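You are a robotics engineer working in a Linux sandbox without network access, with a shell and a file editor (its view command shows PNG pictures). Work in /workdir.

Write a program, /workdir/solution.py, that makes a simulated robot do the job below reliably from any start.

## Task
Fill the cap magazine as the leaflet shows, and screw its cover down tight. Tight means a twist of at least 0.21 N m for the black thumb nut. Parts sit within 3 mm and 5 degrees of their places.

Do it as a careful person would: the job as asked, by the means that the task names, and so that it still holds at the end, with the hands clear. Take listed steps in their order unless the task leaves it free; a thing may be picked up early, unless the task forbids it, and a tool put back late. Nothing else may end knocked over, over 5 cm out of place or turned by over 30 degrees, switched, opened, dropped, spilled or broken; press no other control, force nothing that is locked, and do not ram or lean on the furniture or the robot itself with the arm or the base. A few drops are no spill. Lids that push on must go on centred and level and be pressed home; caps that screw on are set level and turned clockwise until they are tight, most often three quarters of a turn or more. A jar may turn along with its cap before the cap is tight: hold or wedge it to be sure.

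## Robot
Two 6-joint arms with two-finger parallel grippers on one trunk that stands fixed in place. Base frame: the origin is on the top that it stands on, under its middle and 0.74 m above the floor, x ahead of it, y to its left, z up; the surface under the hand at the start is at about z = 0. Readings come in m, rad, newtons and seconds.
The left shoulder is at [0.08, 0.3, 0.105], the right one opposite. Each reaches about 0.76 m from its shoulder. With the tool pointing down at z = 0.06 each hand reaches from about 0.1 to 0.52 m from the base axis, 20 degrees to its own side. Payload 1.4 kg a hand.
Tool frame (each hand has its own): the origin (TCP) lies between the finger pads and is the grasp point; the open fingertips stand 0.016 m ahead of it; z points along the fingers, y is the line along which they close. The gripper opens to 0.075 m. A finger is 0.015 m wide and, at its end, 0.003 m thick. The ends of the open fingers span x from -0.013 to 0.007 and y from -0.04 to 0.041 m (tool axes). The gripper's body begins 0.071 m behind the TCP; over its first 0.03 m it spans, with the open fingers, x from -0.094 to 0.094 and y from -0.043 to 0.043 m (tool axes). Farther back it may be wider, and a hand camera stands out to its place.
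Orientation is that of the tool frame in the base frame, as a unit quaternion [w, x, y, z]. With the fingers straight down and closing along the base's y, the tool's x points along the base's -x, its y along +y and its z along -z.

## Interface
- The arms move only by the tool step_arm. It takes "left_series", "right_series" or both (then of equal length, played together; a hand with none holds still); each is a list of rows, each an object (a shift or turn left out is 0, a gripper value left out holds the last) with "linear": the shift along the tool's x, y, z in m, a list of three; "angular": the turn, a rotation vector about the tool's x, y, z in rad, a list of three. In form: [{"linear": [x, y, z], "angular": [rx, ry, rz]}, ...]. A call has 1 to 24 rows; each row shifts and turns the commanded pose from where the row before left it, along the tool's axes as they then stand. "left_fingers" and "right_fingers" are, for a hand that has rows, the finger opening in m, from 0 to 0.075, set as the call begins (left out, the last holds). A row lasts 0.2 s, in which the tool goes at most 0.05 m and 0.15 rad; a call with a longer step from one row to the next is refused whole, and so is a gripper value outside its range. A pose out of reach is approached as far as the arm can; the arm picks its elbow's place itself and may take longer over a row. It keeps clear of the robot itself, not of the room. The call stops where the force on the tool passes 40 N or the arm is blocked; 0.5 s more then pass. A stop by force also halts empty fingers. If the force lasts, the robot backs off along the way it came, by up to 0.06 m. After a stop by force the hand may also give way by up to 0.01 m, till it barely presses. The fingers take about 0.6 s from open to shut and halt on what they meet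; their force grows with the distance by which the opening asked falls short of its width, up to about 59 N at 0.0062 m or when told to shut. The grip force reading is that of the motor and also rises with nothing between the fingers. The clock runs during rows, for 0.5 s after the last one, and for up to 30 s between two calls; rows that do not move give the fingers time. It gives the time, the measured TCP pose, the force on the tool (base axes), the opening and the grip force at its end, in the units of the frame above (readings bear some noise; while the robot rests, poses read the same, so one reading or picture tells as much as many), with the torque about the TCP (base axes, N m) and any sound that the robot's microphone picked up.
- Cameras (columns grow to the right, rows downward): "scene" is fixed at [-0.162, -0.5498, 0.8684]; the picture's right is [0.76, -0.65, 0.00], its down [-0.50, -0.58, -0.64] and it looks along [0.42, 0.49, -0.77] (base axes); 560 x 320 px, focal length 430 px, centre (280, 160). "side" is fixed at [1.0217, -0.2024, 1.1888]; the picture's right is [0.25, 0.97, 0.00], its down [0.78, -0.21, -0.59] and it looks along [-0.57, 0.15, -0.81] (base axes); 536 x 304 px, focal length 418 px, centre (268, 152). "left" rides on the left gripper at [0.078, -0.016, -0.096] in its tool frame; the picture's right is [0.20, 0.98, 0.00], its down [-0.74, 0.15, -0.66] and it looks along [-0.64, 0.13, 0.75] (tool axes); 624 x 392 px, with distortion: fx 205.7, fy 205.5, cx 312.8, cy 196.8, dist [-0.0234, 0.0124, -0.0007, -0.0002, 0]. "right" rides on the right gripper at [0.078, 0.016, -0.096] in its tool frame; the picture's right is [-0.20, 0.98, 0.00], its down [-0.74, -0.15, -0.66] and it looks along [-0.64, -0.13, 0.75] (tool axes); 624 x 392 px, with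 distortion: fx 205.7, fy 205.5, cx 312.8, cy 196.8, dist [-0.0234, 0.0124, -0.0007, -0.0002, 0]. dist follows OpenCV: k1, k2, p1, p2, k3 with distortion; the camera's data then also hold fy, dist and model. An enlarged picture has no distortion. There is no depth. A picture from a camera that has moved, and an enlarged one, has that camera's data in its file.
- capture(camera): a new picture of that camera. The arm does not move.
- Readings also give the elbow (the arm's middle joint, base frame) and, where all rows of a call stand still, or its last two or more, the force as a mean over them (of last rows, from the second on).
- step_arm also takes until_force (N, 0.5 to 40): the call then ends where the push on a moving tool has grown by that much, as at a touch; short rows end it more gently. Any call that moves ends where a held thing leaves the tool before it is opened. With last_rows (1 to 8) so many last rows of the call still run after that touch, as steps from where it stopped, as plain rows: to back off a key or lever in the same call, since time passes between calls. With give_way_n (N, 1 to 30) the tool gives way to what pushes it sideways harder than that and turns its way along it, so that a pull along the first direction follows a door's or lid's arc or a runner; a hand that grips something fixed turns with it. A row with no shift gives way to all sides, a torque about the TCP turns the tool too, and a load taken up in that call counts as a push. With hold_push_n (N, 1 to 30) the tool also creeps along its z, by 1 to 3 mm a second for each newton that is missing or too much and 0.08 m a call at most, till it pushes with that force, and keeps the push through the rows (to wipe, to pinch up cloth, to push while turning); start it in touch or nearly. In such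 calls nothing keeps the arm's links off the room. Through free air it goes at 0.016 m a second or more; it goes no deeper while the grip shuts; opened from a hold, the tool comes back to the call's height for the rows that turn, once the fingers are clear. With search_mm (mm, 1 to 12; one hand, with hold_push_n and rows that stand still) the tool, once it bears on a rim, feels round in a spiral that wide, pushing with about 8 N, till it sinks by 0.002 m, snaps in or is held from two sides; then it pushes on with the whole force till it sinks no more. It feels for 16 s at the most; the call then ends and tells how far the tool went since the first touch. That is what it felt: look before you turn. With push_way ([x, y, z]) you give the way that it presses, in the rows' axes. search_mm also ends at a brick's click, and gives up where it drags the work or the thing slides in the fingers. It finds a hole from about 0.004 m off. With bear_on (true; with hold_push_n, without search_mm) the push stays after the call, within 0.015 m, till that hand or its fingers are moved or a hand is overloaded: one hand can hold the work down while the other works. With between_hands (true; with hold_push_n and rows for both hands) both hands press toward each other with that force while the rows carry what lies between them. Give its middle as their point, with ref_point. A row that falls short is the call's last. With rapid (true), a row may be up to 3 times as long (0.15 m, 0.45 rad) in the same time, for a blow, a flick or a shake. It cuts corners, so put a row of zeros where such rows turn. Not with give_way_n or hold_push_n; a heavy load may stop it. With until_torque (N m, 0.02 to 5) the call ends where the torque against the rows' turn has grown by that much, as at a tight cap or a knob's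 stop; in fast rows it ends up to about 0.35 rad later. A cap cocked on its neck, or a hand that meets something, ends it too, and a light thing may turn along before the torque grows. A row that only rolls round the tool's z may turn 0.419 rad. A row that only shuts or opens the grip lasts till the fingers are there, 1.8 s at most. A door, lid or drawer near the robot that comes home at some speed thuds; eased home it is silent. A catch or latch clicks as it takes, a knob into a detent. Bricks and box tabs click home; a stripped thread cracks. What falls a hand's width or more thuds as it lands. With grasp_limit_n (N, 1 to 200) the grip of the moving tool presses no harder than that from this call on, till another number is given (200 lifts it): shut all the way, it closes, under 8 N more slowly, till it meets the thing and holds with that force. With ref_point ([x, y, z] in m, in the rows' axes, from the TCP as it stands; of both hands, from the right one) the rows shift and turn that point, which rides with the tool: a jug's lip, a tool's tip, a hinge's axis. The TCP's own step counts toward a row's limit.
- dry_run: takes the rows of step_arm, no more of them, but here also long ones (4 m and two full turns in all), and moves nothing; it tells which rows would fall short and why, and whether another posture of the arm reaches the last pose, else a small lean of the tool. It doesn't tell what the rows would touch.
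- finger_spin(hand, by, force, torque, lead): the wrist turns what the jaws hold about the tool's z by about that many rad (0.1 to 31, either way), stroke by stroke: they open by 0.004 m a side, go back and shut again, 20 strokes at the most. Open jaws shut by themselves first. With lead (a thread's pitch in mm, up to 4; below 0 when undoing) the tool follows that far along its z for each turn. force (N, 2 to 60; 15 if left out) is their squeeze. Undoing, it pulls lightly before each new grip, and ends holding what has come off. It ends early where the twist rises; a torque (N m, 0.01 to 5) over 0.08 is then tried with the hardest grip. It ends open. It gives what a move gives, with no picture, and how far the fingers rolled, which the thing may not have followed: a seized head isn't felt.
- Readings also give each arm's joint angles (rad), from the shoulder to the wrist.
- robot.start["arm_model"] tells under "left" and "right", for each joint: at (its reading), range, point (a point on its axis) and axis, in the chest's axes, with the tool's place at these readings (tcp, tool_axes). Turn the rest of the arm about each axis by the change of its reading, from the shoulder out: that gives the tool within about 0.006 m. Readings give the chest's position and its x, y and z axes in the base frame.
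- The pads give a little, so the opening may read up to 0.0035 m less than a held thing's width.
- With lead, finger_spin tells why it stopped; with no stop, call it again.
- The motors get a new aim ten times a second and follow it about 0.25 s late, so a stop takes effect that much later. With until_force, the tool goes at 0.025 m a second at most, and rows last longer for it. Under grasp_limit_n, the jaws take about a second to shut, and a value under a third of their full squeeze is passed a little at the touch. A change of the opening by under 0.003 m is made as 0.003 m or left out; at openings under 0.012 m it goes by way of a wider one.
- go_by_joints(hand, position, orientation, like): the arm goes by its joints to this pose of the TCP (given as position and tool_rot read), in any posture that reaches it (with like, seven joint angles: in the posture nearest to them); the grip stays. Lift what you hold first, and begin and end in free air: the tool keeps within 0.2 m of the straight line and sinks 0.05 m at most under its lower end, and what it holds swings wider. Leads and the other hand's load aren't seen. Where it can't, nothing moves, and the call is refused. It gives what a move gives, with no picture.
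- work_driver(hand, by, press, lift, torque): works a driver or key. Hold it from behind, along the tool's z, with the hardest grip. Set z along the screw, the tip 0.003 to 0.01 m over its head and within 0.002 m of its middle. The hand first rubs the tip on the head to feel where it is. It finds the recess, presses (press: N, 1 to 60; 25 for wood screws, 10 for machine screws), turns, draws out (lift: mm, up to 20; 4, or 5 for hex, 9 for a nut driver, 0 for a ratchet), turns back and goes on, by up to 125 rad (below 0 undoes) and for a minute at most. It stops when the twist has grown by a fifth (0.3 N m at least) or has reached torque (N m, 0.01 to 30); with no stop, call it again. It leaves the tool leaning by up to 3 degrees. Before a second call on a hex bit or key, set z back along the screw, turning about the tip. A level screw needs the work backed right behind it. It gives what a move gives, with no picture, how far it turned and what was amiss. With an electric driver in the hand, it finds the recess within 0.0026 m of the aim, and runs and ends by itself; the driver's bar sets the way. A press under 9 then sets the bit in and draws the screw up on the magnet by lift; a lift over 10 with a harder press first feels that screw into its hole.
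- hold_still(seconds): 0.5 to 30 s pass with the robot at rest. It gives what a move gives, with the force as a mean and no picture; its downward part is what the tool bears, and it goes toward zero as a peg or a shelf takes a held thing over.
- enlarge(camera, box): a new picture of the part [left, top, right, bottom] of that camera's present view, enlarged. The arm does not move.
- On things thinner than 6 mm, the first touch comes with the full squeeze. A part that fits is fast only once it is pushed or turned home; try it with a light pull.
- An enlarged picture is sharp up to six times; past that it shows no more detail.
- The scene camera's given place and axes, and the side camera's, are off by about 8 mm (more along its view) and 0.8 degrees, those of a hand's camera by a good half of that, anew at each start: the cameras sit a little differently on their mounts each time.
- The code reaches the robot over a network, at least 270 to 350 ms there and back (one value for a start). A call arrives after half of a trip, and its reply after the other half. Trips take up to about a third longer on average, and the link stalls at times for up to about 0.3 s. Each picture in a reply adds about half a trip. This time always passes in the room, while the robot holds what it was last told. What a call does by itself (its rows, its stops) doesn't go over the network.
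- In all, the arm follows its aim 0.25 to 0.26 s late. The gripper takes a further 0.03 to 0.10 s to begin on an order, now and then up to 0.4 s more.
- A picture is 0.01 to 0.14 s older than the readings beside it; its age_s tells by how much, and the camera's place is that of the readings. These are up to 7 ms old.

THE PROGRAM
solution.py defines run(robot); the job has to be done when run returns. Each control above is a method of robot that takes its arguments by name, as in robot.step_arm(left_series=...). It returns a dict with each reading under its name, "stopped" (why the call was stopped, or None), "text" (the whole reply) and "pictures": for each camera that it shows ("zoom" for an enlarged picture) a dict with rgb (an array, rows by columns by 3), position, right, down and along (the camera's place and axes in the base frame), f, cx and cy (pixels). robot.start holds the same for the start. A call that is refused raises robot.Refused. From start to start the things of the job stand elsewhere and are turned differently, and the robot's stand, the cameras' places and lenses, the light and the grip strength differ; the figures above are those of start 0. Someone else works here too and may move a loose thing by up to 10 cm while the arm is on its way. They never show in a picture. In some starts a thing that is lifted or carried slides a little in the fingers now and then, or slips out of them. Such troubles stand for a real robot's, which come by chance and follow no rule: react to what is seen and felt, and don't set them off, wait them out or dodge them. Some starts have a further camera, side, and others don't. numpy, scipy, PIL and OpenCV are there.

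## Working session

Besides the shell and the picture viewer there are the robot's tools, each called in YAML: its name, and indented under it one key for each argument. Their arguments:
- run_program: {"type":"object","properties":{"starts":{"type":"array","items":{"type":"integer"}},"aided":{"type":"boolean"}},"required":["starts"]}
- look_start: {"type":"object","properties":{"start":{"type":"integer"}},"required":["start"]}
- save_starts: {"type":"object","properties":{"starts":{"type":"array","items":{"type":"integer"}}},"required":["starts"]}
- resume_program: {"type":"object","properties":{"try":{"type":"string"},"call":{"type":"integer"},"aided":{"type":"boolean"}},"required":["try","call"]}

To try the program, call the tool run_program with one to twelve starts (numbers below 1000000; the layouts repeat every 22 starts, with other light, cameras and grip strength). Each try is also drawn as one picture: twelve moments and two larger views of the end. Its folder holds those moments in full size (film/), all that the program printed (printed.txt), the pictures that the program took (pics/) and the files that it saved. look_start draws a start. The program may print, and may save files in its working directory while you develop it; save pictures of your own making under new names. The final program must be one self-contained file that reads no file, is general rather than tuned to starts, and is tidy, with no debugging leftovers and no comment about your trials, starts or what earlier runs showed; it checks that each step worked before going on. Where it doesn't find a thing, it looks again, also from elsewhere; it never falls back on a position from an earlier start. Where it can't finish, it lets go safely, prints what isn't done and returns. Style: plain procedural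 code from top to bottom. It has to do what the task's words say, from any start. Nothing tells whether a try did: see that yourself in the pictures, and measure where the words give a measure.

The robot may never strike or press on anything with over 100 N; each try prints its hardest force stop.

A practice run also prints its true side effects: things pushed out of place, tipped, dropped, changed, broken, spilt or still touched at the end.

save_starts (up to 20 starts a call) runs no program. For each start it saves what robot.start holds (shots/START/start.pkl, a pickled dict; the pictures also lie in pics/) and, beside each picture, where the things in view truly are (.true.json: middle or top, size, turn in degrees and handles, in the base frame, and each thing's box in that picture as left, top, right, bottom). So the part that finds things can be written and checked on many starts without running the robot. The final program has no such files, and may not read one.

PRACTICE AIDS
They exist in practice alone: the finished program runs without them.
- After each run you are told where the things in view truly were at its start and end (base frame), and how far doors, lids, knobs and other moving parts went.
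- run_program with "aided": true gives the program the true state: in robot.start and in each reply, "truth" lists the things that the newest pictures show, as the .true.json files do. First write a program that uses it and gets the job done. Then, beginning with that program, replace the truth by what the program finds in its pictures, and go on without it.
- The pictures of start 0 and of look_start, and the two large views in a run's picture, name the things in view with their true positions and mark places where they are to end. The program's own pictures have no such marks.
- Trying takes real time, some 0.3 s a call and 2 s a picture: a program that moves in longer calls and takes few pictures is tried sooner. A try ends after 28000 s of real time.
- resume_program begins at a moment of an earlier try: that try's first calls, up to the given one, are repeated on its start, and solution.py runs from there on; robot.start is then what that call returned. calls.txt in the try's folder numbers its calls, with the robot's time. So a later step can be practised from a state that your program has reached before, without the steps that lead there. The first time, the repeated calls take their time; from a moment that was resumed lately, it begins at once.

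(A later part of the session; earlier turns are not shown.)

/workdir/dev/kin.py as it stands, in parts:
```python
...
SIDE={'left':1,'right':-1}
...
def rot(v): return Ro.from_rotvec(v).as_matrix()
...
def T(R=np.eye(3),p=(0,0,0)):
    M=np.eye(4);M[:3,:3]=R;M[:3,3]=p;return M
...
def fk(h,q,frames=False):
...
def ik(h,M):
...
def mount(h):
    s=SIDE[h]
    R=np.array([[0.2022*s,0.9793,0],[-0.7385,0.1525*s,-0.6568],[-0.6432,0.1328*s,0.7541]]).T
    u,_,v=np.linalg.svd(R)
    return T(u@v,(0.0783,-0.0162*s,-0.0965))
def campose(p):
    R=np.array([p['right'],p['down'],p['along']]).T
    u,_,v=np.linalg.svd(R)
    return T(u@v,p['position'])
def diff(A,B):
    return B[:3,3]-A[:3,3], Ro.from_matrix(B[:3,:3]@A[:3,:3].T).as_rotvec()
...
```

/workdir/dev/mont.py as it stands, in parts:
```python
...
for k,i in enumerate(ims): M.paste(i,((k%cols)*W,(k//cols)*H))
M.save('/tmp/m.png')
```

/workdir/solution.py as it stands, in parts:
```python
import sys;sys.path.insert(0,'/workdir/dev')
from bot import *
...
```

run_program:
  starts: [0,1,19]

```text
start 0: the program ran to its end; ended at 274 s after 158 calls; force stops 0; side effects: none; picture: runs/006_start0/film.png
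truly, at the start (base frame, m): blue drum middle [0.191, 0.221, 0.015], turned 70.0 degrees; domed weld cap middle [0.518, 0.323, 0.011], turned 180.0 degrees; domed weld cap middle [0.525, 0.225, 0.011], turned -154.0 degrees; domed weld cap middle [0.198, 0.128, 0.011], turned 166.0 degrees; domed weld cap middle [0.361, 0.38, 0.011], turned -142.0 degrees; domed weld cap middle [0.528, 0.076, 0.011], turned -11.0 degrees; green drum middle [0.135, -0.068, 0.015], turned -99.0 degrees; flat weld cap middle [0.286, -0.199, 0.011], turned 97.0 degrees; flat weld cap middle [0.377, -0.412, 0.011], turned -137.0 degrees; flat weld cap middle [0.524, -0.354, 0.011], turned 76.0 degrees; flat weld cap middle [0.149, -0.183, 0.011], turned -4.0 degrees; clear magazine cover middle [0.443, 0.005, 0.013], turned -89.0 degrees; black thumb nut middle [0.237, -0.383, 0.008], turned 175.0 degrees; black thumb nut middle [0.291, -0.269, 0.008], turned 102.0 degrees; leaflet middle [0.654, -0.025, 0.133], turned -90.0 degrees
truly, at the end (base frame, m): blue drum middle [0.191, 0.221, 0.015], turned 70.0 degrees; domed weld cap middle [0.518, 0.323, 0.011], turned 180.0 degrees; domed weld cap middle [0.525, 0.225, 0.011], turned -154.0 degrees; domed weld cap middle [0.198, 0.128, 0.011], turned 166.0 degrees; domed weld cap middle [0.361, 0.38, 0.011], turned -142.0 degrees; domed weld cap middle [0.528, 0.076, 0.011], turned -11.0 degrees; green drum middle [0.135, -0.068, 0.015], turned -99.0 degrees; flat weld cap middle [0.286, -0.199, 0.011], turned 97.0 degrees; flat weld cap middle [0.377, -0.412, 0.011], turned -137.0 degrees; flat weld cap middle [0.524, -0.354, 0.011], turned 76.0 degrees; flat weld cap middle [0.168, -0.224, 0.011], turned -5.0 degrees; flat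 weld cap middle [0.149, -0.183, 0.011], turned -4.0 degrees; clear magazine cover middle [0.443, 0.005, 0.013], turned -89.0 degrees; black thumb nut middle [0.237, -0.383, 0.008], turned 175.0 degrees; black thumb nut middle [0.291, -0.269, 0.008], turned 102.0 degrees; leaflet middle [0.654, -0.025, 0.133], turned -90.0 degrees
314  0.0864] err mm [ 2.5  0.1 -1.4] deg [-0.1 -0.  -0.1] F [1.0, -0.3, 0.4] op 0.075  []
right t 202.2 cmd [ 0.3936 -0.3047  0.1323] err mm [-1.5  0.1 -0.3] deg [ 0.1 -0.4 -0.1] F [3.7, -0.6, 0.9] op 0.075  []
right t 205.2 cmd [ 0.2854 -0.1782  0.1492] err mm [ 0.8 -0.3 -1.3] deg [ 0.4 -0.2  0.3] F [1.3, 0.9, 0.6] op 0.075  []
right t 209.5 cmd [ 0.2609 -0.3404  0.062 ] err mm [ 1.7 -0.5 -1. ] deg [-0.   0.3  0.4] F [1.0, 0.5, 1.2] op 0.075  []
right t 212.7 cmd [ 0.329  -0.1315  0.1483] err mm [-0.5 -0.4 -0.2] deg [0.3 0.2 0.1] F [-2.8, -1.4, -2.1] op 0.075  []
right t 216.8 cmd [ 0.4403 -0.3867  0.0736] err mm [-2.9  1.3  0.9] deg [-0.   0.3  0. ] F [-2.0, 0.5, -1.2] op 0.075  []
right t 219.9 cmd [ 0.3808 -0.1101  0.1294] err mm [-3.1 -0.6 -5.2] deg [0.  0.6 0.7] F [6.3, 3.6, 2.0] op 0.075  []
right t 223.1 cmd [ 0.3197 -0.1568  0.1287] err mm [-0.3  2.1 -2.1] deg [0.3 0.2 0.4] F [2.1, 1.0, 0.3] op 0.075  []
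right t 226.4 cmd [ 0.4325 -0.3075  0.1276] err mm [-0.3  1.1 -1.4] deg [-0.4 -0.1 -0.1] F [-1.9, 0.0, -1.4] op 0.075  []
right t 231.6 cmd [ 0.4008 -0.201   0.0826] err mm [ 1.1 -0.3 -1.8] deg [-0.1  0.3  0.4] F [2.2, -0.1, 0.3] op 0.075  []
right t 234.9 cmd [ 0.3016 -0.3854  0.0984] err mm [ 2.9  1.  -0.2] deg [-0.1  0.3 -0. ] F [0.6, -0.1, -0.1] op 0.075  []
right t 237.4 cmd [ 0.2831 -0.3831  0.1515] err mm [ 1.7 -0.1 -2. ] deg [ 0.1 -0.2 -0. ] F [-1.0, -0.6, -1.3] op 0.075  []
right t 241.2 cmd [ 0.4125 -0.3974  0.0872] err mm [-0.3 -0.8  1.6] deg [ 0.1 -0.2 -0.1] F [-0.1, -0.3, 0.5] op 0.075  []
right t 245.3 cmd [ 0.3192 -0.0402  0.1421] err mm [-0.8 -2.9 -1.5] deg [ 0.6 -0.1  0.5] F [-0.8, -1.7, -0.7] op 0.075  []
right t 249.0 cmd [ 0.3375 -0.4029  0.1462] err mm [ 0.6 -1.2 -1.8] deg [-0.3  0.2 -0.3] F [2.5, -0.1, 0.4] op 0.075  []
right t 254.7 cmd [ 0.3451 -0.2012  0.0638] err mm [1.3 0.1 1.1] deg [ 0.1 -0.1  0.1] F [0.2, -0.1, 1.2] op 0.075  []
right t 256.9 cmd [ 0.26   -0.2546  0.1436] err mm [ 2.6  2.1 -0.3] deg [ 0.4  0.4 -0. ] F [-3.5, 1.2, -3.7] op 0.075  []
right t 262.6 cmd [ 0.3269 -0.3496  0.1491] err mm [ 1.1 -1.   1. ] deg [-0.3  0.2 -0.1] F [-1.0, -0.2, -1.7] op 0.075  []
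right t 267.5 cmd [ 0.211  -0.1681  0.1407] err mm [-1.  0. -0.] deg [0.  0.1 0.3] F [-0.2, -0.3, -0.4] op 0.075  []
right t 270.8 cmd [ 0.4102 -0.3379  0.0844] err mm [-2.5 -0.2  1. ] deg [-0.1  0.   0.1] F [-5.4, 2.1, -1.2] op 0.075  []
right t 273.8 cmd [ 0.2814 -0.0945  0.132 ] err mm [ 1.2 -1.7  1.3] deg [0.4 0.1 0.1] F [1.7, 1.9, 1.2] op 0.075  []

start 1: the program ran to its end; ended at 285 s after 158 calls; force stops 0; side effects: none; picture: runs/006_start1/film.png
truly, at the start (base frame, m): blue drum middle [0.181, 0.193, 0.015], turned -162.0 degrees; domed weld cap middle [0.225, 0.299, 0.011], turned 21.0 degrees; domed weld cap middle [0.586, 0.302, 0.011], turned -163.0 degrees; domed weld cap middle [0.152, 0.088, 0.011], turned -30.0 degrees; domed weld cap middle [0.511, 0.207, 0.011], turned -179.0 degrees; domed weld cap middle [0.506, 0.338, 0.011], turned 121.0 degrees; green drum middle [0.218, -0.239, 0.015], turned -87.0 degrees; flat weld cap middle [0.297, -0.279, 0.011], turned 109.0 degrees; flat weld cap middle [0.149, -0.026, 0.011], turned -82.0 degrees; flat weld cap middle [0.382, -0.434, 0.011], turned -132.0 degrees; flat weld cap middle [0.447, -0.35, 0.011], turned 72.0 degrees; flat weld cap middle [0.1, 0.006, 0.011], turned -159.0 degrees; clear magazine cover middle [0.464, 0.017, 0.013], turned -82.0 degrees; black thumb nut middle [0.227, -0.371, 0.008], turned -93.0 degrees; black thumb nut middle [0.311, -0.374, 0.008], turned 63.0 degrees; leaflet middle [0.654, 0.0, 0.133], turned -92.0 degrees
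truly, at the end (base frame, m): blue drum middle [0.181, 0.193, 0.015], turned -162.0 degrees; domed weld cap middle [0.225, 0.299, 0.011], turned 21.0 degrees; domed weld cap middle [0.586, 0.302, 0.011], turned -163.0 degrees; domed weld cap middle [0.152, 0.088, 0.011], turned -30.0 degrees; domed weld cap middle [0.511, 0.207, 0.011], turned -179.0 degrees; domed weld cap middle [0.506, 0.338, 0.011], turned 121.0 degrees; green drum middle [0.218, -0.239, 0.015], turned -87.0 degrees; flat weld cap middle [0.297, -0.279, 0.011], turned 109.0 degrees; flat weld cap middle [0.149, -0.026, 0.011], turned -82.0 degrees; flat weld cap middle [0.382, -0.434, 0.011], turned -132.0 degrees; flat weld cap middle [0.447, -0.35, 0.011], turned 72.0 degrees; flat weld cap middle [0.1, 0.006, 0.011], turned -159.0 degrees; clear magazine cover middle [0.464, 0.017, 0.013], turned -82.0 degrees; black thumb nut middle [0.227, -0.371, 0.008], turned -93.0 degrees; black thumb nut middle [0.311, -0.374, 0.008], turned 63.0 degrees; leaflet middle [0.654, 0.0, 0.133], turned -92.0 degrees
r mm [ 1.6 -1.9 -1.9] deg [-0.1 -0.2 -0.6] F [5.1, -2.1, 0.8] op 0.0749  []
right t 209.8 cmd [ 0.3936 -0.3047  0.1323] err mm [-2.4  0.2 -1.9] deg [ 0.2 -0.4 -0.1] F [-1.8, 0.9, -0.7] op 0.0749  []
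right t 213.1 cmd [ 0.2854 -0.1782  0.1492] err mm [ 0.3  0.9 -2.9] deg [ 0.4 -0.1 -0. ] F [1.1, 0.2, 1.1] op 0.0749  []
right t 217.5 cmd [ 0.2609 -0.3404  0.062 ] err mm [-1.3  1.5 -2.2] deg [0.1 0.1 0.5] F [1.4, 0.1, 1.0] op 0.0749  []
right t 220.7 cmd [ 0.329  -0.1315  0.1483] err mm [-0.6  0.9 -1. ] deg [ 0.3 -0.2  0.2] F [5.0, 2.6, 2.6] op 0.0749  []
right t 224.9 cmd [ 0.4403 -0.3867  0.0736] err mm [-1.8  0.5  0. ] deg [-0.3 -0.1  0.1] F [-1.5, 0.5, 0.2] op 0.0749  []
right t 228.2 cmd [ 0.3808 -0.1101  0.1294] err mm [-2.5 -0.  -2.5] deg [-0.   0.5  0.5] F [-3.4, -3.5, -2.4] op 0.0749  []
right t 231.4 cmd [ 0.3197 -0.1568  0.1287] err mm [-0.2  0.8 -3.5] deg [0.1 0.  0.4] F [1.1, 1.3, 0.6] op 0.0749  []
right t 234.8 cmd [ 0.4325 -0.3075  0.1276] err mm [-0.8  0.1 -2.9] deg [-0.5 -0.2  0.1] F [-1.9, 0.6, -0.6] op 0.0749  []
right t 240.0 cmd [ 0.4008 -0.201   0.0826] err mm [-0.5 -0.6 -3.1] deg [0.2 0.3 0.1] F [1.3, 0.0, -0.6] op 0.0749  []
right t 243.4 cmd [ 0.3016 -0.3854  0.0984] err mm [ 1.4  2.  -1.1] deg [-0.3  0.1  0.2] F [1.1, -0.3, 1.3] op 0.0749  []
right t 246.1 cmd [ 0.2831 -0.3831  0.1515] err mm [-1.   0.9 -0.8] deg [-0.1 -0.4 -0.4] F [-1.1, 0.6, -1.2] op 0.0749  []
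right t 250.1 cmd [ 0.4125 -0.3974  0.0872] err mm [-1.2 -0.3 -1. ] deg [ 0.3 -0.1 -0.1] F [5.8, -1.1, 1.6] op 0.0749  []
right t 254.3 cmd [ 0.3192 -0.0402  0.1421] err mm [-1.2  0.8  1.1] deg [ 0.3 -0.   0.4] F [-1.6, -2.3, -1.1] op 0.0749  []
right t 258.2 cmd [ 0.3375 -0.4029  0.1462] err mm [ 0.5 -0.2 -0.1] deg [-0.3  0.1 -0. ] F [0.9, 0.0, 0.5] op 0.0749  []
right t 264.0 cmd [ 0.3451 -0.2012  0.0638] err mm [0.3 0.2 0. ] deg [ 0.2 -0.4  0.4] F [-0.4, -0.3, 0.5] op 0.0749  []
right t 266.5 cmd [ 0.26   -0.2546  0.1436] err mm [ 1.7  0.8 -0.5] deg [ 0.3 -0.   0.1] F [0.8, 1.0, 0.3] op 0.0749  []
right t 272.5 cmd [ 0.3269 -0.3496  0.1491] err mm [-0.1 -1.4 -0.7] deg [-0.2 -0.2  0.1] F [-0.1, 0.7, -1.3] op 0.0749  []
right t 277.5 cmd [ 0.211  -0.1681  0.1407] err mm [-0.8 -2.7  0.4] deg [0.1 0.2 0.2] F [1.6, 1.1, 0.5] op 0.0749  []
right t 281.0 cmd [ 0.4102 -0.3379  0.0844] err mm [-5.1 -0.7  1.6] deg [-0.2 -0.1  0.1] F [-2.4, 0.4, -0.7] op 0.0749  []
right t 284.2 cmd [ 0.2814 -0.0945  0.132 ] err mm [-0.5 -2.9 -1.1] deg [0.2 0.2 0.2] F [2.2, 1.6, 1.4] op 0.0749  []

start 19: the program ran to its end; ended at 281 s after 158 calls; force stops 0; side effects: none; picture: runs/006_start19/film.png
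truly, at the start (base frame, m): blue drum middle [0.422, 0.444, 0.015], turned 26.0 degrees; domed weld cap middle [0.451, 0.34, 0.011], turned -13.0 degrees; domed weld cap middle [0.18, 0.096, 0.011], turned -69.0 degrees; domed weld cap middle [0.595, 0.265, 0.011], turned 117.0 degrees; domed weld cap middle [0.294, 0.262, 0.011], turned -13.0 degrees; domed weld cap middle [0.484, 0.141, 0.011], turned 171.0 degrees; green drum middle [0.172, -0.033, 0.015], turned -19.0 degrees; flat weld cap middle [0.305, -0.173, 0.011], turned 56.0 degrees; flat weld cap middle [0.201, -0.199, 0.011], turned 145.0 degrees; flat weld cap middle [0.175, -0.164, 0.011], turned -5.0 degrees; flat weld cap middle [0.507, -0.269, 0.011], turned -50.0 degrees; flat weld cap middle [0.267, -0.225, 0.011], turned -124.0 degrees; clear magazine cover middle [0.467, -0.01, 0.013], turned -88.0 degrees; black thumb nut middle [0.506, -0.327, 0.008], turned -123.0 degrees; black thumb nut middle [0.506, -0.228, 0.008], turned -90.0 degrees; leaflet middle [0.649, 0.0, 0.133], turned -90.0 degrees
truly, at the end (base frame, m): blue drum middle [0.422, 0.444, 0.015], turned 26.0 degrees; domed weld cap middle [0.451, 0.34, 0.011], turned -13.0 degrees; domed weld cap middle [0.18, 0.096, 0.011], turned -69.0 degrees; domed weld cap middle [0.595, 0.265, 0.011], turned 117.0 degrees; domed weld cap middle [0.294, 0.262, 0.011], turned -13.0 degrees; domed weld cap middle [0.484, 0.141, 0.011], turned 171.0 degrees; green drum middle [0.172, -0.033, 0.015], turned -19.0 degrees; flat weld cap middle [0.305, -0.173, 0.011], turned 56.0 degrees; flat weld cap middle [0.201, -0.199, 0.011], turned 145.0 degrees; flat weld cap middle [0.175, -0.164, 0.011], turned -5.0 degrees; flat weld cap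 middle [0.507, -0.269, 0.011], turned -50.0 degrees; flat weld cap middle [0.267, -0.225, 0.011], turned -124.0 degrees; clear magazine cover middle [0.467, -0.01, 0.013], turned -88.0 degrees; black thumb nut middle [0.506, -0.327, 0.008], turned -123.0 degrees; black thumb nut middle [0.506, -0.228, 0.008], turned -90.0 degrees; leaflet middle [0.649, 0.0, 0.133], turned -90.0 degrees
truly, parts that move: gate bolt slides from 0 (shut) to 50 (open) mm: 0 at the start, 0 to 0 on the way, 0 at the end
 -0.4314  0.0864] err mm [ 1.5 -1.6 -1.4] deg [-0.3 -0.4 -0.4] F [1.1, -0.4, 0.4] op 0.075  []
right t 206.7 cmd [ 0.3936 -0.3047  0.1323] err mm [ 0.7 -0.6  1.3] deg [ 0.2 -0.4 -0.4] F [-2.2, -0.3, -0.8] op 0.075  []
right t 209.9 cmd [ 0.2854 -0.1782  0.1492] err mm [ 1.2 -1.9 -0.6] deg [-0.   0.3  0.1] F [-2.4, -3.0, -2.2] op 0.075  []
right t 214.3 cmd [ 0.2609 -0.3404  0.062 ] err mm [-0.9 -0.4 -0.6] deg [0.1 0.4 0.3] F [-3.4, 1.3, -1.5] op 0.075  []
right t 217.5 cmd [ 0.329  -0.1315  0.1483] err mm [ 1.4 -1.2 -2.2] deg [ 0.3 -0.3 -0.2] F [-2.6, -1.5, -1.5] op 0.075  []
right t 221.9 cmd [ 0.4403 -0.3867  0.0736] err mm [-0.2  1.   0.1] deg [-0.4  0.   0.1] F [-8.3, 2.8, -2.2] op 0.075  []
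right t 225.1 cmd [ 0.3808 -0.1101  0.1294] err mm [-2.2 -0.3 -1.6] deg [-0.1  0.5  0.3] F [1.5, 1.3, -0.1] op 0.075  []
right t 228.2 cmd [ 0.3197 -0.1568  0.1287] err mm [ 0.9  1.2 -2. ] deg [0.  0.2 0.6] F [1.7, 1.1, 0.9] op 0.075  []
right t 231.6 cmd [ 0.4325 -0.3075  0.1276] err mm [0.7 0.5 0.8] deg [-0.2 -0.3  0.3] F [-5.2, -0.4, -3.1] op 0.075  []
right t 236.8 cmd [ 0.4008 -0.201   0.0826] err mm [-0.9 -0.  -1.6] deg [0.1 0.3 0.3] F [2.4, 0.8, 0.5] op 0.075  []
right t 240.2 cmd [ 0.3016 -0.3854  0.0984] err mm [-1.  -0.4 -0.1] deg [-0.1  0.6  0.1] F [1.4, -0.5, 0.8] op 0.075  []
right t 242.7 cmd [ 0.2831 -0.3831  0.1515] err mm [-0.4 -0.1  0.6] deg [ 0.  -0.1 -0.3] F [-1.7, 0.4, -2.4] op 0.075  []
right t 246.7 cmd [ 0.4125 -0.3974  0.0872] err mm [-0.4 -0.6  0.7] deg [-0.1 -0.2 -0.1] F [-0.4, -0.4, 0.1] op 0.075  []
right t 250.8 cmd [ 0.3192 -0.0402  0.1421] err mm [-0.4 -0.4  0.2] deg [0.4 0.1 0.1] F [-0.7, -1.4, 0.0] op 0.075  []
right t 254.6 cmd [ 0.3375 -0.4029  0.1462] err mm [ 1.7 -2.2 -1.7] deg [-0.6  0.1  0.3] F [0.3, 0.1, 0.7] op 0.075  []
right t 260.4 cmd [ 0.3451 -0.2012  0.0638] err mm [-1.6 -1.3  0.1] deg [-0.1 -0.1  0.3] F [-0.2, -0.4, 0.3] op 0.075  []
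right t 262.8 cmd [ 0.26   -0.2546  0.1436] err mm [0.4 0.4 0.9] deg [ 0.  -0.3  0.1] F [1.4, 0.7, 0.7] op 0.075  []
right t 268.6 cmd [ 0.3269 -0.3496  0.1491] err mm [-0.2 -0.8 -0.2] deg [-0.2 -0.3 -0. ] F [-0.3, 0.2, 0.9] op 0.075  []
right t 273.6 cmd [ 0.211  -0.1681  0.1407] err mm [ 0.3 -0.6  0.7] deg [0.1 0.1 0.3] F [0.8, 0.1, 1.1] op 0.075  []
right t 276.9 cmd [ 0.4102 -0.3379  0.0844] err mm [-1.7 -0.3 -0.6] deg [-0.2  0.2  0.1] F [-3.1, 0.6, -1.3] op 0.075  []
right t 280.2 cmd [ 0.2814 -0.0945  0.132 ] err mm [ 1.7 -0.8 -0.6] deg [0.2 0.2 0.3] F [1.7, 0.3, 0.1] op 0.075  []
```

```bash
cd /workdir; cat > dev/sfm.py <<'EOF'
import sys;sys.path.insert(0,'/workdir/dev')
from kin import *
import pickle,cv2,itertools
import scipy.sparse as sp
from scipy.sparse.linalg import spsolve
def norm(p,uv):
    K=np.array([[p['f'],0,p['cx']],[0,p.get('fy',p['f']),p['cy']],[0,0,1]])
    return cv2.undistortPoints(np.asarray(uv,float).reshape(-1,1,2),K,np.array(p.get('dist',[0,0,0,0,0]),float)).reshape(-1,2)
def skew(v):
    z=np.zeros(len(v));return np.stack([z,-v[:,2],v[:,1],v[:,2],z,-v[:,0],-v[:,1],v[:,0],z],1).reshape(-1,3,3)
def ba(C,X,obs,C0,it=25,sig=0.5/205):
    ci,pi,uv=obs;nc=len(C);lam=1e-4
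    for k in range(it):
        R=C[ci,:3,:3];d=X[pi]-C[ci,:3,3];Y=np.einsum('nji,nj->ni',R,d)
        z=np.maximum(Y[:,2],1e-3);r=(Y[:,:2]/z[:,None]-uv)/sig
        e=np.linalg.norm(r,axis=1);c=max(1.0,20*0.6**k);w=1/np.sqrt(1+(e/c)**2)
        Jp=np.zeros((len(ci),2,3));Jp[:,0,0]=Jp[:,1,1]=1/z;Jp[:,:,2]=-Y[:,:2]/z[:,None]**2
        JX=Jp@R.transpose(0,2,1)/sig*w[:,None,None];JR=JX@skew(d)
        J=np.concatenate([-JX,JR,JX],2)
        cols=np.concatenate([ci[:,None]*6+np.arange(6),nc*6+pi[:,None]*3+np.arange(3)],1)
        J=sp.csr_matrix((J.ravel(),np.repeat(cols[:,None],2,1).ravel(),np.arange(0,len(ci)*18+1,9)),shape=(len(ci)*2,nc*6+len(X)*3))
        pw=np.r_[np.tile([1/.02]*3+[1/.1]*3,nc),np.full(len(X)*3,0.3)]**2
        pr=np.r_[np.concatenate([np.r_[diff(a,b)] for a,b in zip(C0,C)]),np.zeros(len(X)*3)]
        H=(J.T@J).tocsr();g=J.T@(r*w[:,None]).ravel()+pw*pr
        H=H+sp.diags(pw+1e-7*H.diagonal())
        n=nc*6;V=H[n:,n:].tobsr((3,3));Vi=sp.bsr_matrix((np.linalg.inv(V.data),V.indices,V.indptr)).tocsr();W=H[:n,n:];WV=W@Vi
        dc=np.linalg.solve((H[:n,:n]-WV@W.T).toarray(),-(g[:n]-WV@g[n:]));dx=-Vi@(g[n:]+W.T@dc)
        for i in range(nc):
            C[i,:3,3]+=dc[i*6:i*6+3];C[i,:3,:3]=rot(dc[i*6+3:i*6+6])@C[i,:3,:3]
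        X+=dx.reshape(-1,3)
    return e*sig*205
if __name__=='__main__':
    run=sys.argv[1]
    L=[e for e in pickle.load(open(run+'/log.pkl','rb')) if e['tag']=='view']
    sift=cv2.SIFT_create(contrastThreshold=0.012,enable_precise_upscale=True)
    masks={}
    for h in SIDE:
        g=np.array([e['pic']['rgb'].mean(2) for e in L if e['cam']==h]);m=(np.median(g,0)<95)&(g.std(0)<35)
        m[:140]=0
        masks[h]=255-cv2.dilate(m.astype(np.uint8)*255,np.ones((13,13)))
    cv2.imwrite('/tmp/m.png',np.hstack(list(masks.values())))
    F=[]
    for e in L:
        k,d=sift.detectAndCompute(cv2.cvtColor(e['pic']['rgb'],cv2.COLOR_RGB2GRAY),masks[e['cam']])
        d=np.sqrt(d/d.sum(1,keepdims=True))
        F.append((norm(e['pic'],np.array([p.pt for p in k])+0.5),d))
    print([len(f[0]) for f in F][:20])
    C0=np.array([campose(e['pic']) for e in L])
    par={}
    def find(a):
        while par.setdefault(a,a)!=a: a=par[a]
        return a
    tr={};pairs=[]
    for i,j in itertools.combinations(range(len(L)),2):
        if C0[i,:3,2]@C0[j,:3,2]<0.45: continue
        S=F[i][1]@F[j][1].T;b=S.argmax(1);s1=S.max(1);mut=S.argmax(0)[b]==np.arange(len(b));S[np.arange(len(b)),b]=0;s2=S.max(1)
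        a=np.where(mut&((1-s1)<0.6*(1-s2)))[0];b=b[a]
        if len(a)<25: continue
        E,inl=cv2.findEssentialMat(F[i][0][a],F[j][0][b],np.eye(3),cv2.USAC_MAGSAC,0.999,0.8/205)
        if E is None or inl.sum()<25: continue
        inl=inl.ravel()>0
        pairs.append((inl.sum(),i,j,a[inl],b[inl]))
    pairs.sort(key=lambda t:-t[0])
    for _,i,j,a,b in pairs:
        for u,v in zip(a,b):
            ra,rb=find((i,u)),find((j,v))
            if ra==rb: continue
            A=tr.setdefault(ra,{i:u});B=tr.setdefault(rb,{j:v})
            if A.keys()&B.keys(): continue
            par[rb]=ra;A.update(B);del tr[rb]
    tracks=[t for t in tr.values() if len(t)>=3]
    X=[];ci=[];pi=[];uv=[]
    for t in tracks:
        A=np.zeros((3,3));b=np.zeros(3);ds=[]
        for i,u in t.items():
            d=C0[i,:3,:3]@np.r_[F[i][0][u],1];d/=np.linalg.norm(d);P=np.eye(3)-np.outer(d,d);A+=P;b+=P@C0[i,:3,3];ds.append(d)
        if np.min(np.array(ds)@np.array(ds).T)>0.985: continue
        x=np.linalg.solve(A,b)
        if any((x-C0[i,:3,3])@C0[i,:3,2]<0.05 for i in t): continue
        for i,u in t.items(): ci.append(i);pi.append(len(X));uv.append(F[i][0][u])
        X.append(x)
    X=np.array(X);obs=(np.array(ci),np.array(pi),np.array(uv));C=C0.copy()
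    print(len(pairs),len(X),len(ci))
    e=ba(C,X,obs,C0)
    print('median err',np.median(e),'inl',np.mean(e<1), np.bincount(obs[0][e<1],minlength=len(C)))
    good=np.array([np.max(e[obs[1]==k])<1 for k in range(len(X))])
    pickle.dump(dict(C=C,C0=C0,X=X,good=good,obs=obs,e=e),open(run+'/sfm.pkl','wb'))
    print(np.histogram(X[good,2],np.arange(-.03,.06,.003))[0])
EOF
for s in 0 1 19; do time python3 dev/sfm.py runs/006_start$s; done
```

```text
[819, 1054, 966, 832, 1035, 833, 1287, 1320, 951, 1128, 779, 1183, 774, 1018, 1060, 932, 1078, 1232, 1056, 735]
195 1392 6573
median err 0.21001424677864042 inl 0.9084132055378061 [  0 156  43   3 211  70 328 317  40 195 142 102 108 252   0 148 308 133 283   0  13  95  41   1 144  75  11 180 181 158 147  52  40 103  75 120  27   0 161  55 101  63
   0  55  48  81   2 162  34  37 123  76  34  18 112  18  55  33  39  38  43 139   0 142]
[ 5 27 58 82 64 75 79 45 33 19 36 53 38 33 72 18 10 15  8  9  6  8 12 14 10 13 13 10 17]
[674, 1017, 979, 1052, 1056, 1118, 1308, 1086, 1125, 1363, 853, 1332, 897, 1019, 1180, 1142, 1053, 1359, 1004, 791]
174 1026 4967
median err 0.23357223537557917 inl 0.8626937789410106 [  0 116  60   2  98 179 163 151  70  90  58 107  83 136   0 208 120  69 118   0  10  27 107   0 108  60  11 127  96 113  59  13  38  78  92  58   0   0 109  95  59  32
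   0 122  45  60   0 110  23  90 129  69   0   0 171   2  89  12   0   0   0 149   0  94]
[ 0  0  0  0  0  1  0  6 55 76 50 24 24 40 17 14 10  5  1  4  3  5  8  4  9 17 14 17 15]
[644, 969, 874, 828, 1017, 854, 1168, 1147, 964, 1286, 754, 1248, 806, 946, 1090, 1030, 958, 1056, 1025, 800]
132 770 3632
median err 0.21339504525500433 inl 0.901431718061674 [  0  91  61   0 106 151 179 180  65  91  44  89  64  84   0 150 173  56 113   0  16  43 117   0  74  55  16 159 139  89  60   3   5   3   4  39   0   0  68  53  39   2
   0  72   6  26   0  52   2   0  87   4   0   0 144   0  29   0   0   0   0 105   0  66]
[ 0  0  0  0  4 19 51 38 27 32 28 28 24 18  8  8 11  2  5  7  3  7 12 14 18  9 16 11 14]
real	0m21.755s
user	0m39.176s
sys	0m0.686s

real	0m21.917s
user	0m39.391s
sys	0m0.617s

real	0m15.395s
user	0m25.062s
sys	0m0.637s
```

```bash
cd /workdir; cat > dev/errm.py <<'EOF'
import sys;sys.path.insert(0,'/workdir/dev')
from kin import *
import pickle
from scipy.optimize import least_squares
def grav(h,q):
    M,F=fk(h,q,True)
    ms=[(1,(0,0,.132),1.47),(2,(.122,0,.054),.98),(3,(0,0,-.05),.47),(4,(0,0,-.01),.4),(5,(0,0,-.08),.7)]
    tau=np.zeros(6)
    for j,ax in enumerate([2,1,1,1,0,2]):
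        for k,c,m in ms:
            if k>=j: tau[j]+=np.cross((F[k]@np.r_[c,1])[:3]-F[j][:3,3],[0,0,-9.81*m])@F[j][:3,ax]
    return tau
if __name__=='__main__':
  for run in sys.argv[1:]:
    L=[e for e in pickle.load(open(run+'/log.pkl','rb')) if e['tag']=='view'];S=pickle.load(open(run+'/sfm.pkl','rb'))
    n=np.bincount(S['obs'][0][S['e']<1],minlength=len(L))
    use=[i for i in range(len(L)) if n[i]>=55]
    Q={i:ik(L[i]['cam'],S['C0'][i]@np.linalg.inv(mount(L[i]['cam']))) for i in use}
    TA={i:grav(L[i]['cam'],Q[i]) for i in use}
    print(run,len(use))
    D=np.array([np.r_[diff(S['C0'][i],S['C'][i])] for i in use])*np.r_[[1e3]*3,[57.3]*3]
    for h in SIDE:
        k=[L[i]['cam']==h for i in use];print(' raw',h,D[k].mean(0).round(1),D[k].std(0).round(1))
    for model in ('off','off+grav'):
        def res(x,pri=True):
            G=T(rot(x[3:6]),x[:3]);out=[]
            for i in use:
                h=L[i]['cam'];p=x[7:25] if h=='left' else x[25:43]
                q=Q[i]+p[:6]+(p[12:18]*TA[i] if 'grav' in model else 0)
                C=S['C'][i].copy();C[:3,3]*=1+x[6]
                dp,dr=diff(fk(h,q)@mount(h)@T(rot(p[9:12]),p[6:9]),G@C)
                out+=list(dp*1e3)+list(dr*300)
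            if not pri: return np.array(out).reshape(-1,6)*[1,1,1,.191,.191,.191]
            w=np.r_[[20]*6,[250]*3,[120]*3,[30]*6]
            return np.r_[out,x[7:25]*w,x[25:43]*w]
        r=least_squares(res,np.zeros(43),loss='soft_l1');x=r.x
        R=res(x,False);print(model,'resid mad',(1.48*np.median(abs(R),0)).round(2),'G',x[:7])
        for p in(x[7:25],x[25:43]): print('   off deg',np.degrees(p[:6]).round(2),'mount',(p[6:9]*1e3).round(1),np.degrees(p[9:12]).round(2),'comp deg/Nm',np.degrees(p[12:]).round(2))
    pickle.dump(x,open(run+'/errm.pkl','wb'))
    X=(S['X'][S['good']]*(1+x[6]))@rot(x[3:6]).T+x[:3]
    print(np.histogram(X[:,2],np.arange(-.02,.05,.002))[0])
EOF
python3 dev/errm.py runs/006_start0 runs/006_start1 runs/006_start19
```

```text
runs/006_start0 37
 raw left [ 2.7  0.9 -2.8  1.1  0.4 -1.6] [3.6 2.  1.9 0.4 0.7 0.1]
 raw right [-0.5  0.7  2.8  2.  -0.7  3.4] [1.8 2.7 3.  0.7 1.1 0.2]
off resid mad [0.6  0.44 0.34 0.07 0.11 0.14] G [ 0.0095  0.0022 -0.0132  0.0221 -0.0265  0.0221  0.0081]
   off deg [-0.01  0.37  0.6  -2.06  2.61 -0.41] mount [ 1.4 -2.8 -7. ] [ 0.17 -0.1  -0.11] comp deg/Nm [ 0.  0. -0. -0.  0.  0.]
   off deg [ 0.09  0.55  0.08 -3.33  2.86  4.32] mount [4.1 1.2 2.3] [-0.51  0.18 -0.05] comp deg/Nm [0. 0. 0. 0. 0. 0.]
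off+grav resid mad [0.45 0.49 0.42 0.07 0.06 0.14] G [ 0.0094  0.0021 -0.0148  0.0221 -0.0262  0.0228  0.0078]
   off deg [-0.01  0.05 -0.21 -2.07  2.64 -0.38] mount [ 1.4 -3.9 -5.6] [ 0.18 -0.13 -0.14] comp deg/Nm [-0.    0.03  0.18  0.36  1.1  -0.  ]
   off deg [ 0.13  0.65 -0.98 -3.55  2.85  4.31] mount [4.1 0.8 2.8] [-0.5   0.19 -0.04] comp deg/Nm [-0.   -0.01  0.25  0.81  0.15  0.  ]
[  0   1   6   1  30 182 226 109  38  18  14  60  34   8  10   8   4   8   2   1   1   1   3   6   6   3   4   2   6   9   6  13  12   7]
runs/006_start1 39
 raw left [ 0.8  0.5  1.4 -1.   0.3  1.5] [0.7 0.7 1.8 0.1 0.3 0.2]
 raw right [-0.3 -0.6 -2.3 -0.3 -0.4  0. ] [1.9 1.  0.9 0.2 0.3 0.2]
off resid mad [0.44 0.54 0.62 0.1  0.1  0.15] G [ 0.0014 -0.0005 -0.0068  0.0076 -0.0003  0.0073  0.0021]
   off deg [ 0.47  0.51  0.11 -0.25 -0.5   1.36] mount [ 2.7  0.4 -0.9] [-0.08  0.05 -0.1 ] comp deg/Nm [-0.  0.  0.  0. -0. -0.]
   off deg [-0.25  0.22  1.46 -1.72  0.44  0.69] mount [-0.  -0.1  3.5] [-0.54 -0.12 -0.13] comp deg/Nm [0. 0. 0. 0. 0. 0.]
off+grav resid mad [0.36 0.5  0.48 0.11 0.1  0.15] G [ 0.0009 -0.0007 -0.0077  0.0075  0.001   0.0076  0.0021]
   off deg [ 0.46  0.31 -1.   -0.27 -0.47  1.39] mount [ 2.6 -0.3  0. ] [-0.1   0.01 -0.13] comp deg/Nm [0.   0.03 0.23 0.37 1.33 0.  ]
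   off deg [-0.26 -0.11 -0.44 -1.8   0.46  0.71] mount [-0.  -0.6  4.1] [-0.52 -0.15 -0.15] comp deg/Nm [-0.    0.04  0.4   0.03  0.59  0.  ]
[ 0  1  0  4 12 56 67 48 29 18 15  8 25 10 11  9  5  4  2  1  2  3  0  5  4  4  4  4 11 10  9 11 12  9]
runs/006_start19 28
 raw left [ 0.6 -0.8 -1.7  0.1 -1.5  1.6] [5.4 3.2 2.5 0.6 0.3 0.1]
 raw right [-2.2  1.8  4.4  0.7  2.7 -0.5] [4.6 1.3 1.9 1.  0.7 0.2]
off resid mad [0.21 0.56 0.24 0.07 0.11 0.18] G [ 0.0089 -0.0122 -0.0074 -0.0048 -0.0072  0.002  -0.0051]
   off deg [-1.28  1.2   0.1  -3.22 -0.    3.02] mount [-3.4  0.7  1. ] [0.11 0.2  0.2 ] comp deg/Nm [0. 0. 0. 0. 0. 0.]
   off deg [-2.19  1.29  0.13  0.81  1.47  1.77] mount [0.1 1.9 0.9] [-0.22 -0.28 -0.32] comp deg/Nm [0. 0. 0. 0. 0. 0.]
off+grav resid mad [0.22 0.57 0.27 0.07 0.06 0.18] G [ 0.0088 -0.0122 -0.0076 -0.0046 -0.0069  0.0024 -0.0053]
   off deg [-1.28  0.93  0.3  -3.11  0.05  3.04] mount [-3.5  0.1  1.8] [0.12 0.15 0.16] comp deg/Nm [-0.    0.03 -0.06  0.72  0.09  0.  ]
   off deg [-2.16  1.11 -0.18  0.75  1.47  1.76] mount [0.1 1.9 1.1] [-0.2  -0.27 -0.31] comp deg/Nm [0.   0.03 0.07 0.87 0.41 0.  ]
[10 23 43 27 25 16 21 28 19 12 14 19 11  4  1 10  9  1  3  1  2  4  5  2  3  6  7  9  8 15  6  8 12  4]
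```

```bash
cd /workdir; cat > dev/vis.py <<'EOF'
from kin import *
import cv2
from scipy.ndimage import map_coordinates
def project(p,C,X):
    Y=(np.asarray(X,float)-C[:3,3])@C[:3,:3];z=np.maximum(Y[...,2],1e-4);x=Y[...,0]/z;y=Y[...,1]/z
    if 'dist' in p:
        k1,k2,p1,p2,_=p['dist'];r=x*x+y*y;g=1+k1*r+k2*r*r
        x,y=x*g+2*p1*x*y+p2*(r+2*x*x),y*g+p1*(r+2*y*y)+2*p2*x*y
    return np.stack([p['f']*x+p['cx']-.5,p.get('fy',p['f'])*y+p['cy']-.5],-1)
def rays(p,C,uv):
    K=np.array([[p['f'],0,p['cx']-.5],[0,p.get('fy',p['f']),p['cy']-.5],[0,0,1]])
    n=cv2.undistortPoints(np.asarray(uv,float).reshape(-1,1,2),K,np.array(p.get('dist',[0,0,0,0,0]),float)).reshape(-1,2)
    return np.c_[n,np.ones(len(n))]@C[:3,:3].T
def onplane(p,C,uv,z):
    d=rays(p,C,uv);return C[:3,3]+d*((z-C[2,3])/d[:,2:3])
def ortho(p,C,z,x0,x1,y0,y1,s):
    xs=np.arange(x1,x0,-s);ys=np.arange(y1,y0,-s);X=np.stack(list(np.meshgrid(xs,ys,indexing='ij'))+[np.full((len(xs),len(ys)),z)],-1)
    uv=project(p,C,X).astype(np.float32)
    return cv2.remap(p['rgb'],uv[...,0],uv[...,1],cv2.INTER_LINEAR)
def circle(c,r,n=90):
    a=np.arange(n)*2*np.pi/n
    return np.array(c,float)+r*np.c_[np.cos(a),np.sin(a),0*a]
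def save(im,f='/tmp/m.png'): cv2.imwrite(f,np.ascontiguousarray(im[...,::-1]) if im.ndim==3 else im)
def grid(ims,cols):
    H=max(i.shape[0] for i in ims);W=max(i.shape[1] for i in ims);M=np.zeros((H*((len(ims)+cols-1)//cols),W*cols,3),np.uint8)
    for k,i in enumerate(ims): M[k//cols*H:k//cols*H+i.shape[0],k%cols*W:k%cols*W+i.shape[1]]=i if i.ndim==3 else i[...,None]
    return M
def draw(im,uv,col=(255,0,255),closed=True):
    cv2.polylines(im,[np.round(np.clip(uv,-5000,5000)*16).astype(np.int32)],closed,col,1,cv2.LINE_AA,4)
EOF
cat > /tmp/d.py <<'EOF'
import sys;sys.path.insert(0,'/workdir/dev')
from vis import *
import pickle
from errm import grav
from scipy.optimize import least_squares
for run in sys.argv[1:]:
    L=[e for e in pickle.load(open(run+'/log.pkl','rb')) if e['tag']=='view'];x=pickle.load(open(run+'/errm.pkl','rb'))
    for e in L:
        h=e['cam'];e['q']=ik(h,campose(e['pic'])@np.linalg.inv(mount(h)));e['tau']=grav(h,e['q'])
    def cam(e,x):
        h=e['cam'];p=x[7:25] if h=='left' else x[25:43]
        return fk(h,e['q']+p[:6]+p[12:18]*e['tau'])@mount(h)@T(rot(p[9:12]),p[6:9])
    O=np.median([ortho(e['pic'],cam(e,x),0.025,0.15,0.45,-0.2,0.2,0.001) for e in L if abs(cam(e,x)[1,3])<0.25],0).astype(np.uint8)
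    f=O.astype(float);cs=[]
    for m in ((f[...,2]>1.5*f[...,0])&(f[...,2]>1.2*f[...,1]),(f[...,1]>1.3*f[...,0])&(f[...,1]>1.1*f[...,2])):
        m[190:]=0;d=cv2.distanceTransform(cv2.morphologyEx(m.astype(np.uint8),cv2.MORPH_CLOSE,np.ones((25,25))),cv2.DIST_L2,5);i,j=np.unravel_index(d.argmax(),d.shape);cs.append((0.45-i*.001,0.2-j*.001));print(cs[-1],d.max())
    x=np.r_[x,cs[0],cs[1],0.047,0.025,0,0,0];x[:7]=0
    for it,reach in enumerate([7,7,4,2.5,2]):
        obs=[]
        for e in L:
            C=cam(e,x);f=e['pic']['rgb'].astype(np.float32)
            for k in(0,1):
                c=np.r_[x[43+2*k:45+2*k],x[48]];P=circle(c,x[47]);uv=project(e['pic'],C,P);n=project(e['pic'],C,circle(c,x[47]+1e-4))-uv
                t=np.roll(uv,1,0)-np.roll(uv,-1,0);nn=np.c_[t[:,1],-t[:,0]];nn/=np.linalg.norm(nn,axis=1)[:,None]+1e-9;nn*=np.sign((nn*n).sum(1))[:,None]
                if np.linalg.norm(c-C[:3,3])>0.35: continue
                ch=f[...,2-k]-f[...,0];s=np.arange(-reach-2,reach+2.01,.25);Q=uv[:,None]+s[None,:,None]*nn[:,None]
                v=map_coordinates(ch,[Q[...,1],Q[...,0]],order=1,cval=np.nan);br=map_coordinates(f.min(2),[Q[:,-1,1],Q[:,-1,0]],order=1)
                good=(v[:,0]-v[:,-1]>40)&(br>70)&(v[:,0]>40)&(abs(v[:,-1])<30)
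                if good.sum()<35: continue
                v=v[good];a=(v-v[:,-1:])/(v[:,:1]-v[:,-1:]);pos=s[0]+.25*(np.clip((a-.5)*1.5+.5,0,1).sum(1)-.5)
                obs.append((e,k,uv[good]+pos[:,None]*nn[good]))
        def res(x):
            out=[]
            for e,k,uv in obs:
                C=cam(e,x);p=dict(e['pic']);p['f']*=1+x[49];p['fy']*=1+x[49];p['cx']+=x[50];p['cy']+=x[51];X=onplane(p,C,uv,x[48]);out.append((np.linalg.norm(X[:,:2]-x[43+2*k:45+2*k],axis=1)-x[47])*1e3/0.5)
            w=np.r_[[20]*6,[250]*3,[120]*3,[300]*6]*5
            return np.r_[np.concatenate(out),x[7:25]*w,x[25:43]*w,x[:7],x[49]*(1e2 if it>2 else 1e5),x[50:]*(1 if it>3 else 1e3)]
        r=least_squares(res,x,loss='soft_l1',max_nfev=8,x_scale='jac');x=r.x
        print(len(obs),'rms mm',np.median(abs(r.fun))*1.48*.5,'R',x[47],'z',x[48],'gap',np.linalg.norm(x[43:45]-x[45:47]),x[43:47],x[49:])
    for p in(x[7:25],x[25:43]): print('   off deg',np.degrees(p[:6]).round(2),'mount',(p[6:9]*1e3).round(1),np.degrees(p[9:12]).round(2),'comp deg/Nm',np.degrees(p[12:]).round(2))
    pickle.dump(x,open(run+'/disc.pkl','wb'))
    save(np.hstack([np.median([ortho(e['pic'],cam(e,x),z,0.1,0.6,-0.35,0.35,0.001) for e in L if abs(cam(e,x)[1,3])<0.2],0).astype(np.uint8) for z in (0,x[48])]))
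EOF
python3 /tmp/d.py runs/006_start19 runs/006_start1 runs/006_start0
```

```text
(np.float64(0.321), np.float64(0.02300000000000002)) 15.981398
(np.float64(0.31), np.float64(-0.069)) 39.984497
9 rms mm 1.9417041092942036 R 0.04750785424649579 z 0.025145843843192357 gap 0.09324621748836621 [ 0.321   0.023   0.3059 -0.069 ] [ 0. -0.  0.]
14 rms mm 2.1039745217525856 R 0.04824718101334931 z 0.025325391043141573 gap 0.09338405134573703 [ 0.321   0.023   0.3054 -0.0691] [ 0. -0. -0.]
14 rms mm 1.9549185168260528 R 0.04825614650203127 z 0.025330727613840393 gap 0.09338724353219675 [ 0.321   0.023   0.3054 -0.0691] [ 0. -0. -0.]
14 rms mm 0.9987355338960944 R 0.048844635032227864 z 0.025527500232146023 gap 0.09353540146613938 [ 0.321   0.023   0.3051 -0.0692] [ 0.0017 -0.      0.    ]
14 rms mm 0.8496853672477755 R 0.0489130989650069 z 0.025561924602401795 gap 0.09354819718712025 [ 0.321   0.023   0.3051 -0.0692] [ 0.0016 -0.0211  0.0221]
   off deg [-1.38  1.04  0.27 -3.51  0.11  3.71] mount [3.3 0.1 5.6] [ 0.21 -0.54 -0.91] comp deg/Nm [-0.    0.03 -0.06  3.06  0.04 -0.  ]
   off deg [-2.25  1.12 -0.28  0.5   1.4   1.2 ] mount [0.5 2.3 2.5] [-0.35 -0.24 -0.18] comp deg/Nm [0.   0.04 0.05 1.05 0.02 0.  ]
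(np.float64(0.337), np.float64(0.037000000000000005)) 1.0
(np.float64(0.315), np.float64(-0.067)) 36.3938
1 rms mm 1.7043571995509363 R 0.04700070846997441 z 0.02500046627587272 gap 0.10630357133844867 [ 0.337  0.037  0.315 -0.067] [0. 0. 0.]
1 rms mm 1.1829458985406085 R 0.0470808637979717 z 0.025054250163532157 gap 0.10658019553686103 [ 0.337   0.037   0.3136 -0.067 ] [ 0.  0. -0.]
3 rms mm 3.760938143816865 R 0.04707970057589193 z 0.025054777854793212 gap 0.10658190006877717 [ 0.337   0.037   0.3136 -0.067 ] [ 0.  0. -0.]
1 rms mm 1.1273964107768535 R 0.04705541192927347 z 0.025065330075599145 gap 0.10659743668930075 [ 0.337   0.037   0.3135 -0.067 ] [0.0003 0.     0.    ]
1 rms mm 0.967017167096212 R 0.0470243739611982 z 0.025081749549569245 gap 0.10664324770819504 [ 0.337   0.037   0.3132 -0.0669] [0.0008 0.0895 0.0034]
   off deg [ 0.37  0.26 -0.62 -0.22 -0.37  0.7 ] mount [ 1.  -0.3  0. ] [-0.07  0.01 -0.09] comp deg/Nm [-0.    0.02  0.02  0.06 -0.08 -0.  ]
   off deg [-0.38 -0.1  -0.48 -2.03  0.45  0.65] mount [-0.4 -0.6  4.8] [-0.52 -0.21 -0.15] comp deg/Nm [-0.    0.04  0.39  0.02 -0.05  0.  ]
(np.float64(0.348), np.float64(0.055999999999999994)) 9.7876
(np.float64(0.318), np.float64(-0.056999999999999995)) 41.181393
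13 rms mm 1.0578422861029393 R 0.04832775814059428 z 0.025351674765596258 gap 0.11815660569492843 [ 0.348   0.056   0.3138 -0.0571] [0. 0. 0.]
13 rms mm 0.5651761386572409 R 0.04934524277976349 z 0.025075728789239783 gap 0.1184033953207673 [ 0.348   0.056   0.313  -0.0571] [-0.  0.  0.]
15 rms mm 0.38969618422766417 R 0.0498087358775119 z 0.02461224764813585 gap 0.11846637598139244 [ 0.348   0.056   0.3125 -0.057 ] [-0.  0.  0.]
15 rms mm 0.34874511191864616 R 0.04982399276513172 z 0.024602584123048398 gap 0.11848188479825855 [ 0.348   0.056   0.3124 -0.057 ] [-0.0005  0.      0.    ]
15 rms mm 0.34354537834912324 R 0.04982683974705258 z 0.024599178725592155 gap 0.11849126387531667 [ 0.348   0.056   0.3124 -0.057 ] [-0.0005  0.0143  0.0035]
   off deg [ 0.05  0.12 -0.21 -2.53  2.79 -0.51] mount [ 0.9 -4.3 -4.1] [ 0.21 -0.18  0.01] comp deg/Nm [ 0.    0.04  0.17 -0.13  0.   -0.  ]
   off deg [-0.2   0.64 -1.02 -3.61  2.81  4.31] mount [3.5 0.9 1.8] [-0.45  0.18  0.1 ] comp deg/Nm [-0.   -0.01  0.24  0.13  0.    0.  ]
```

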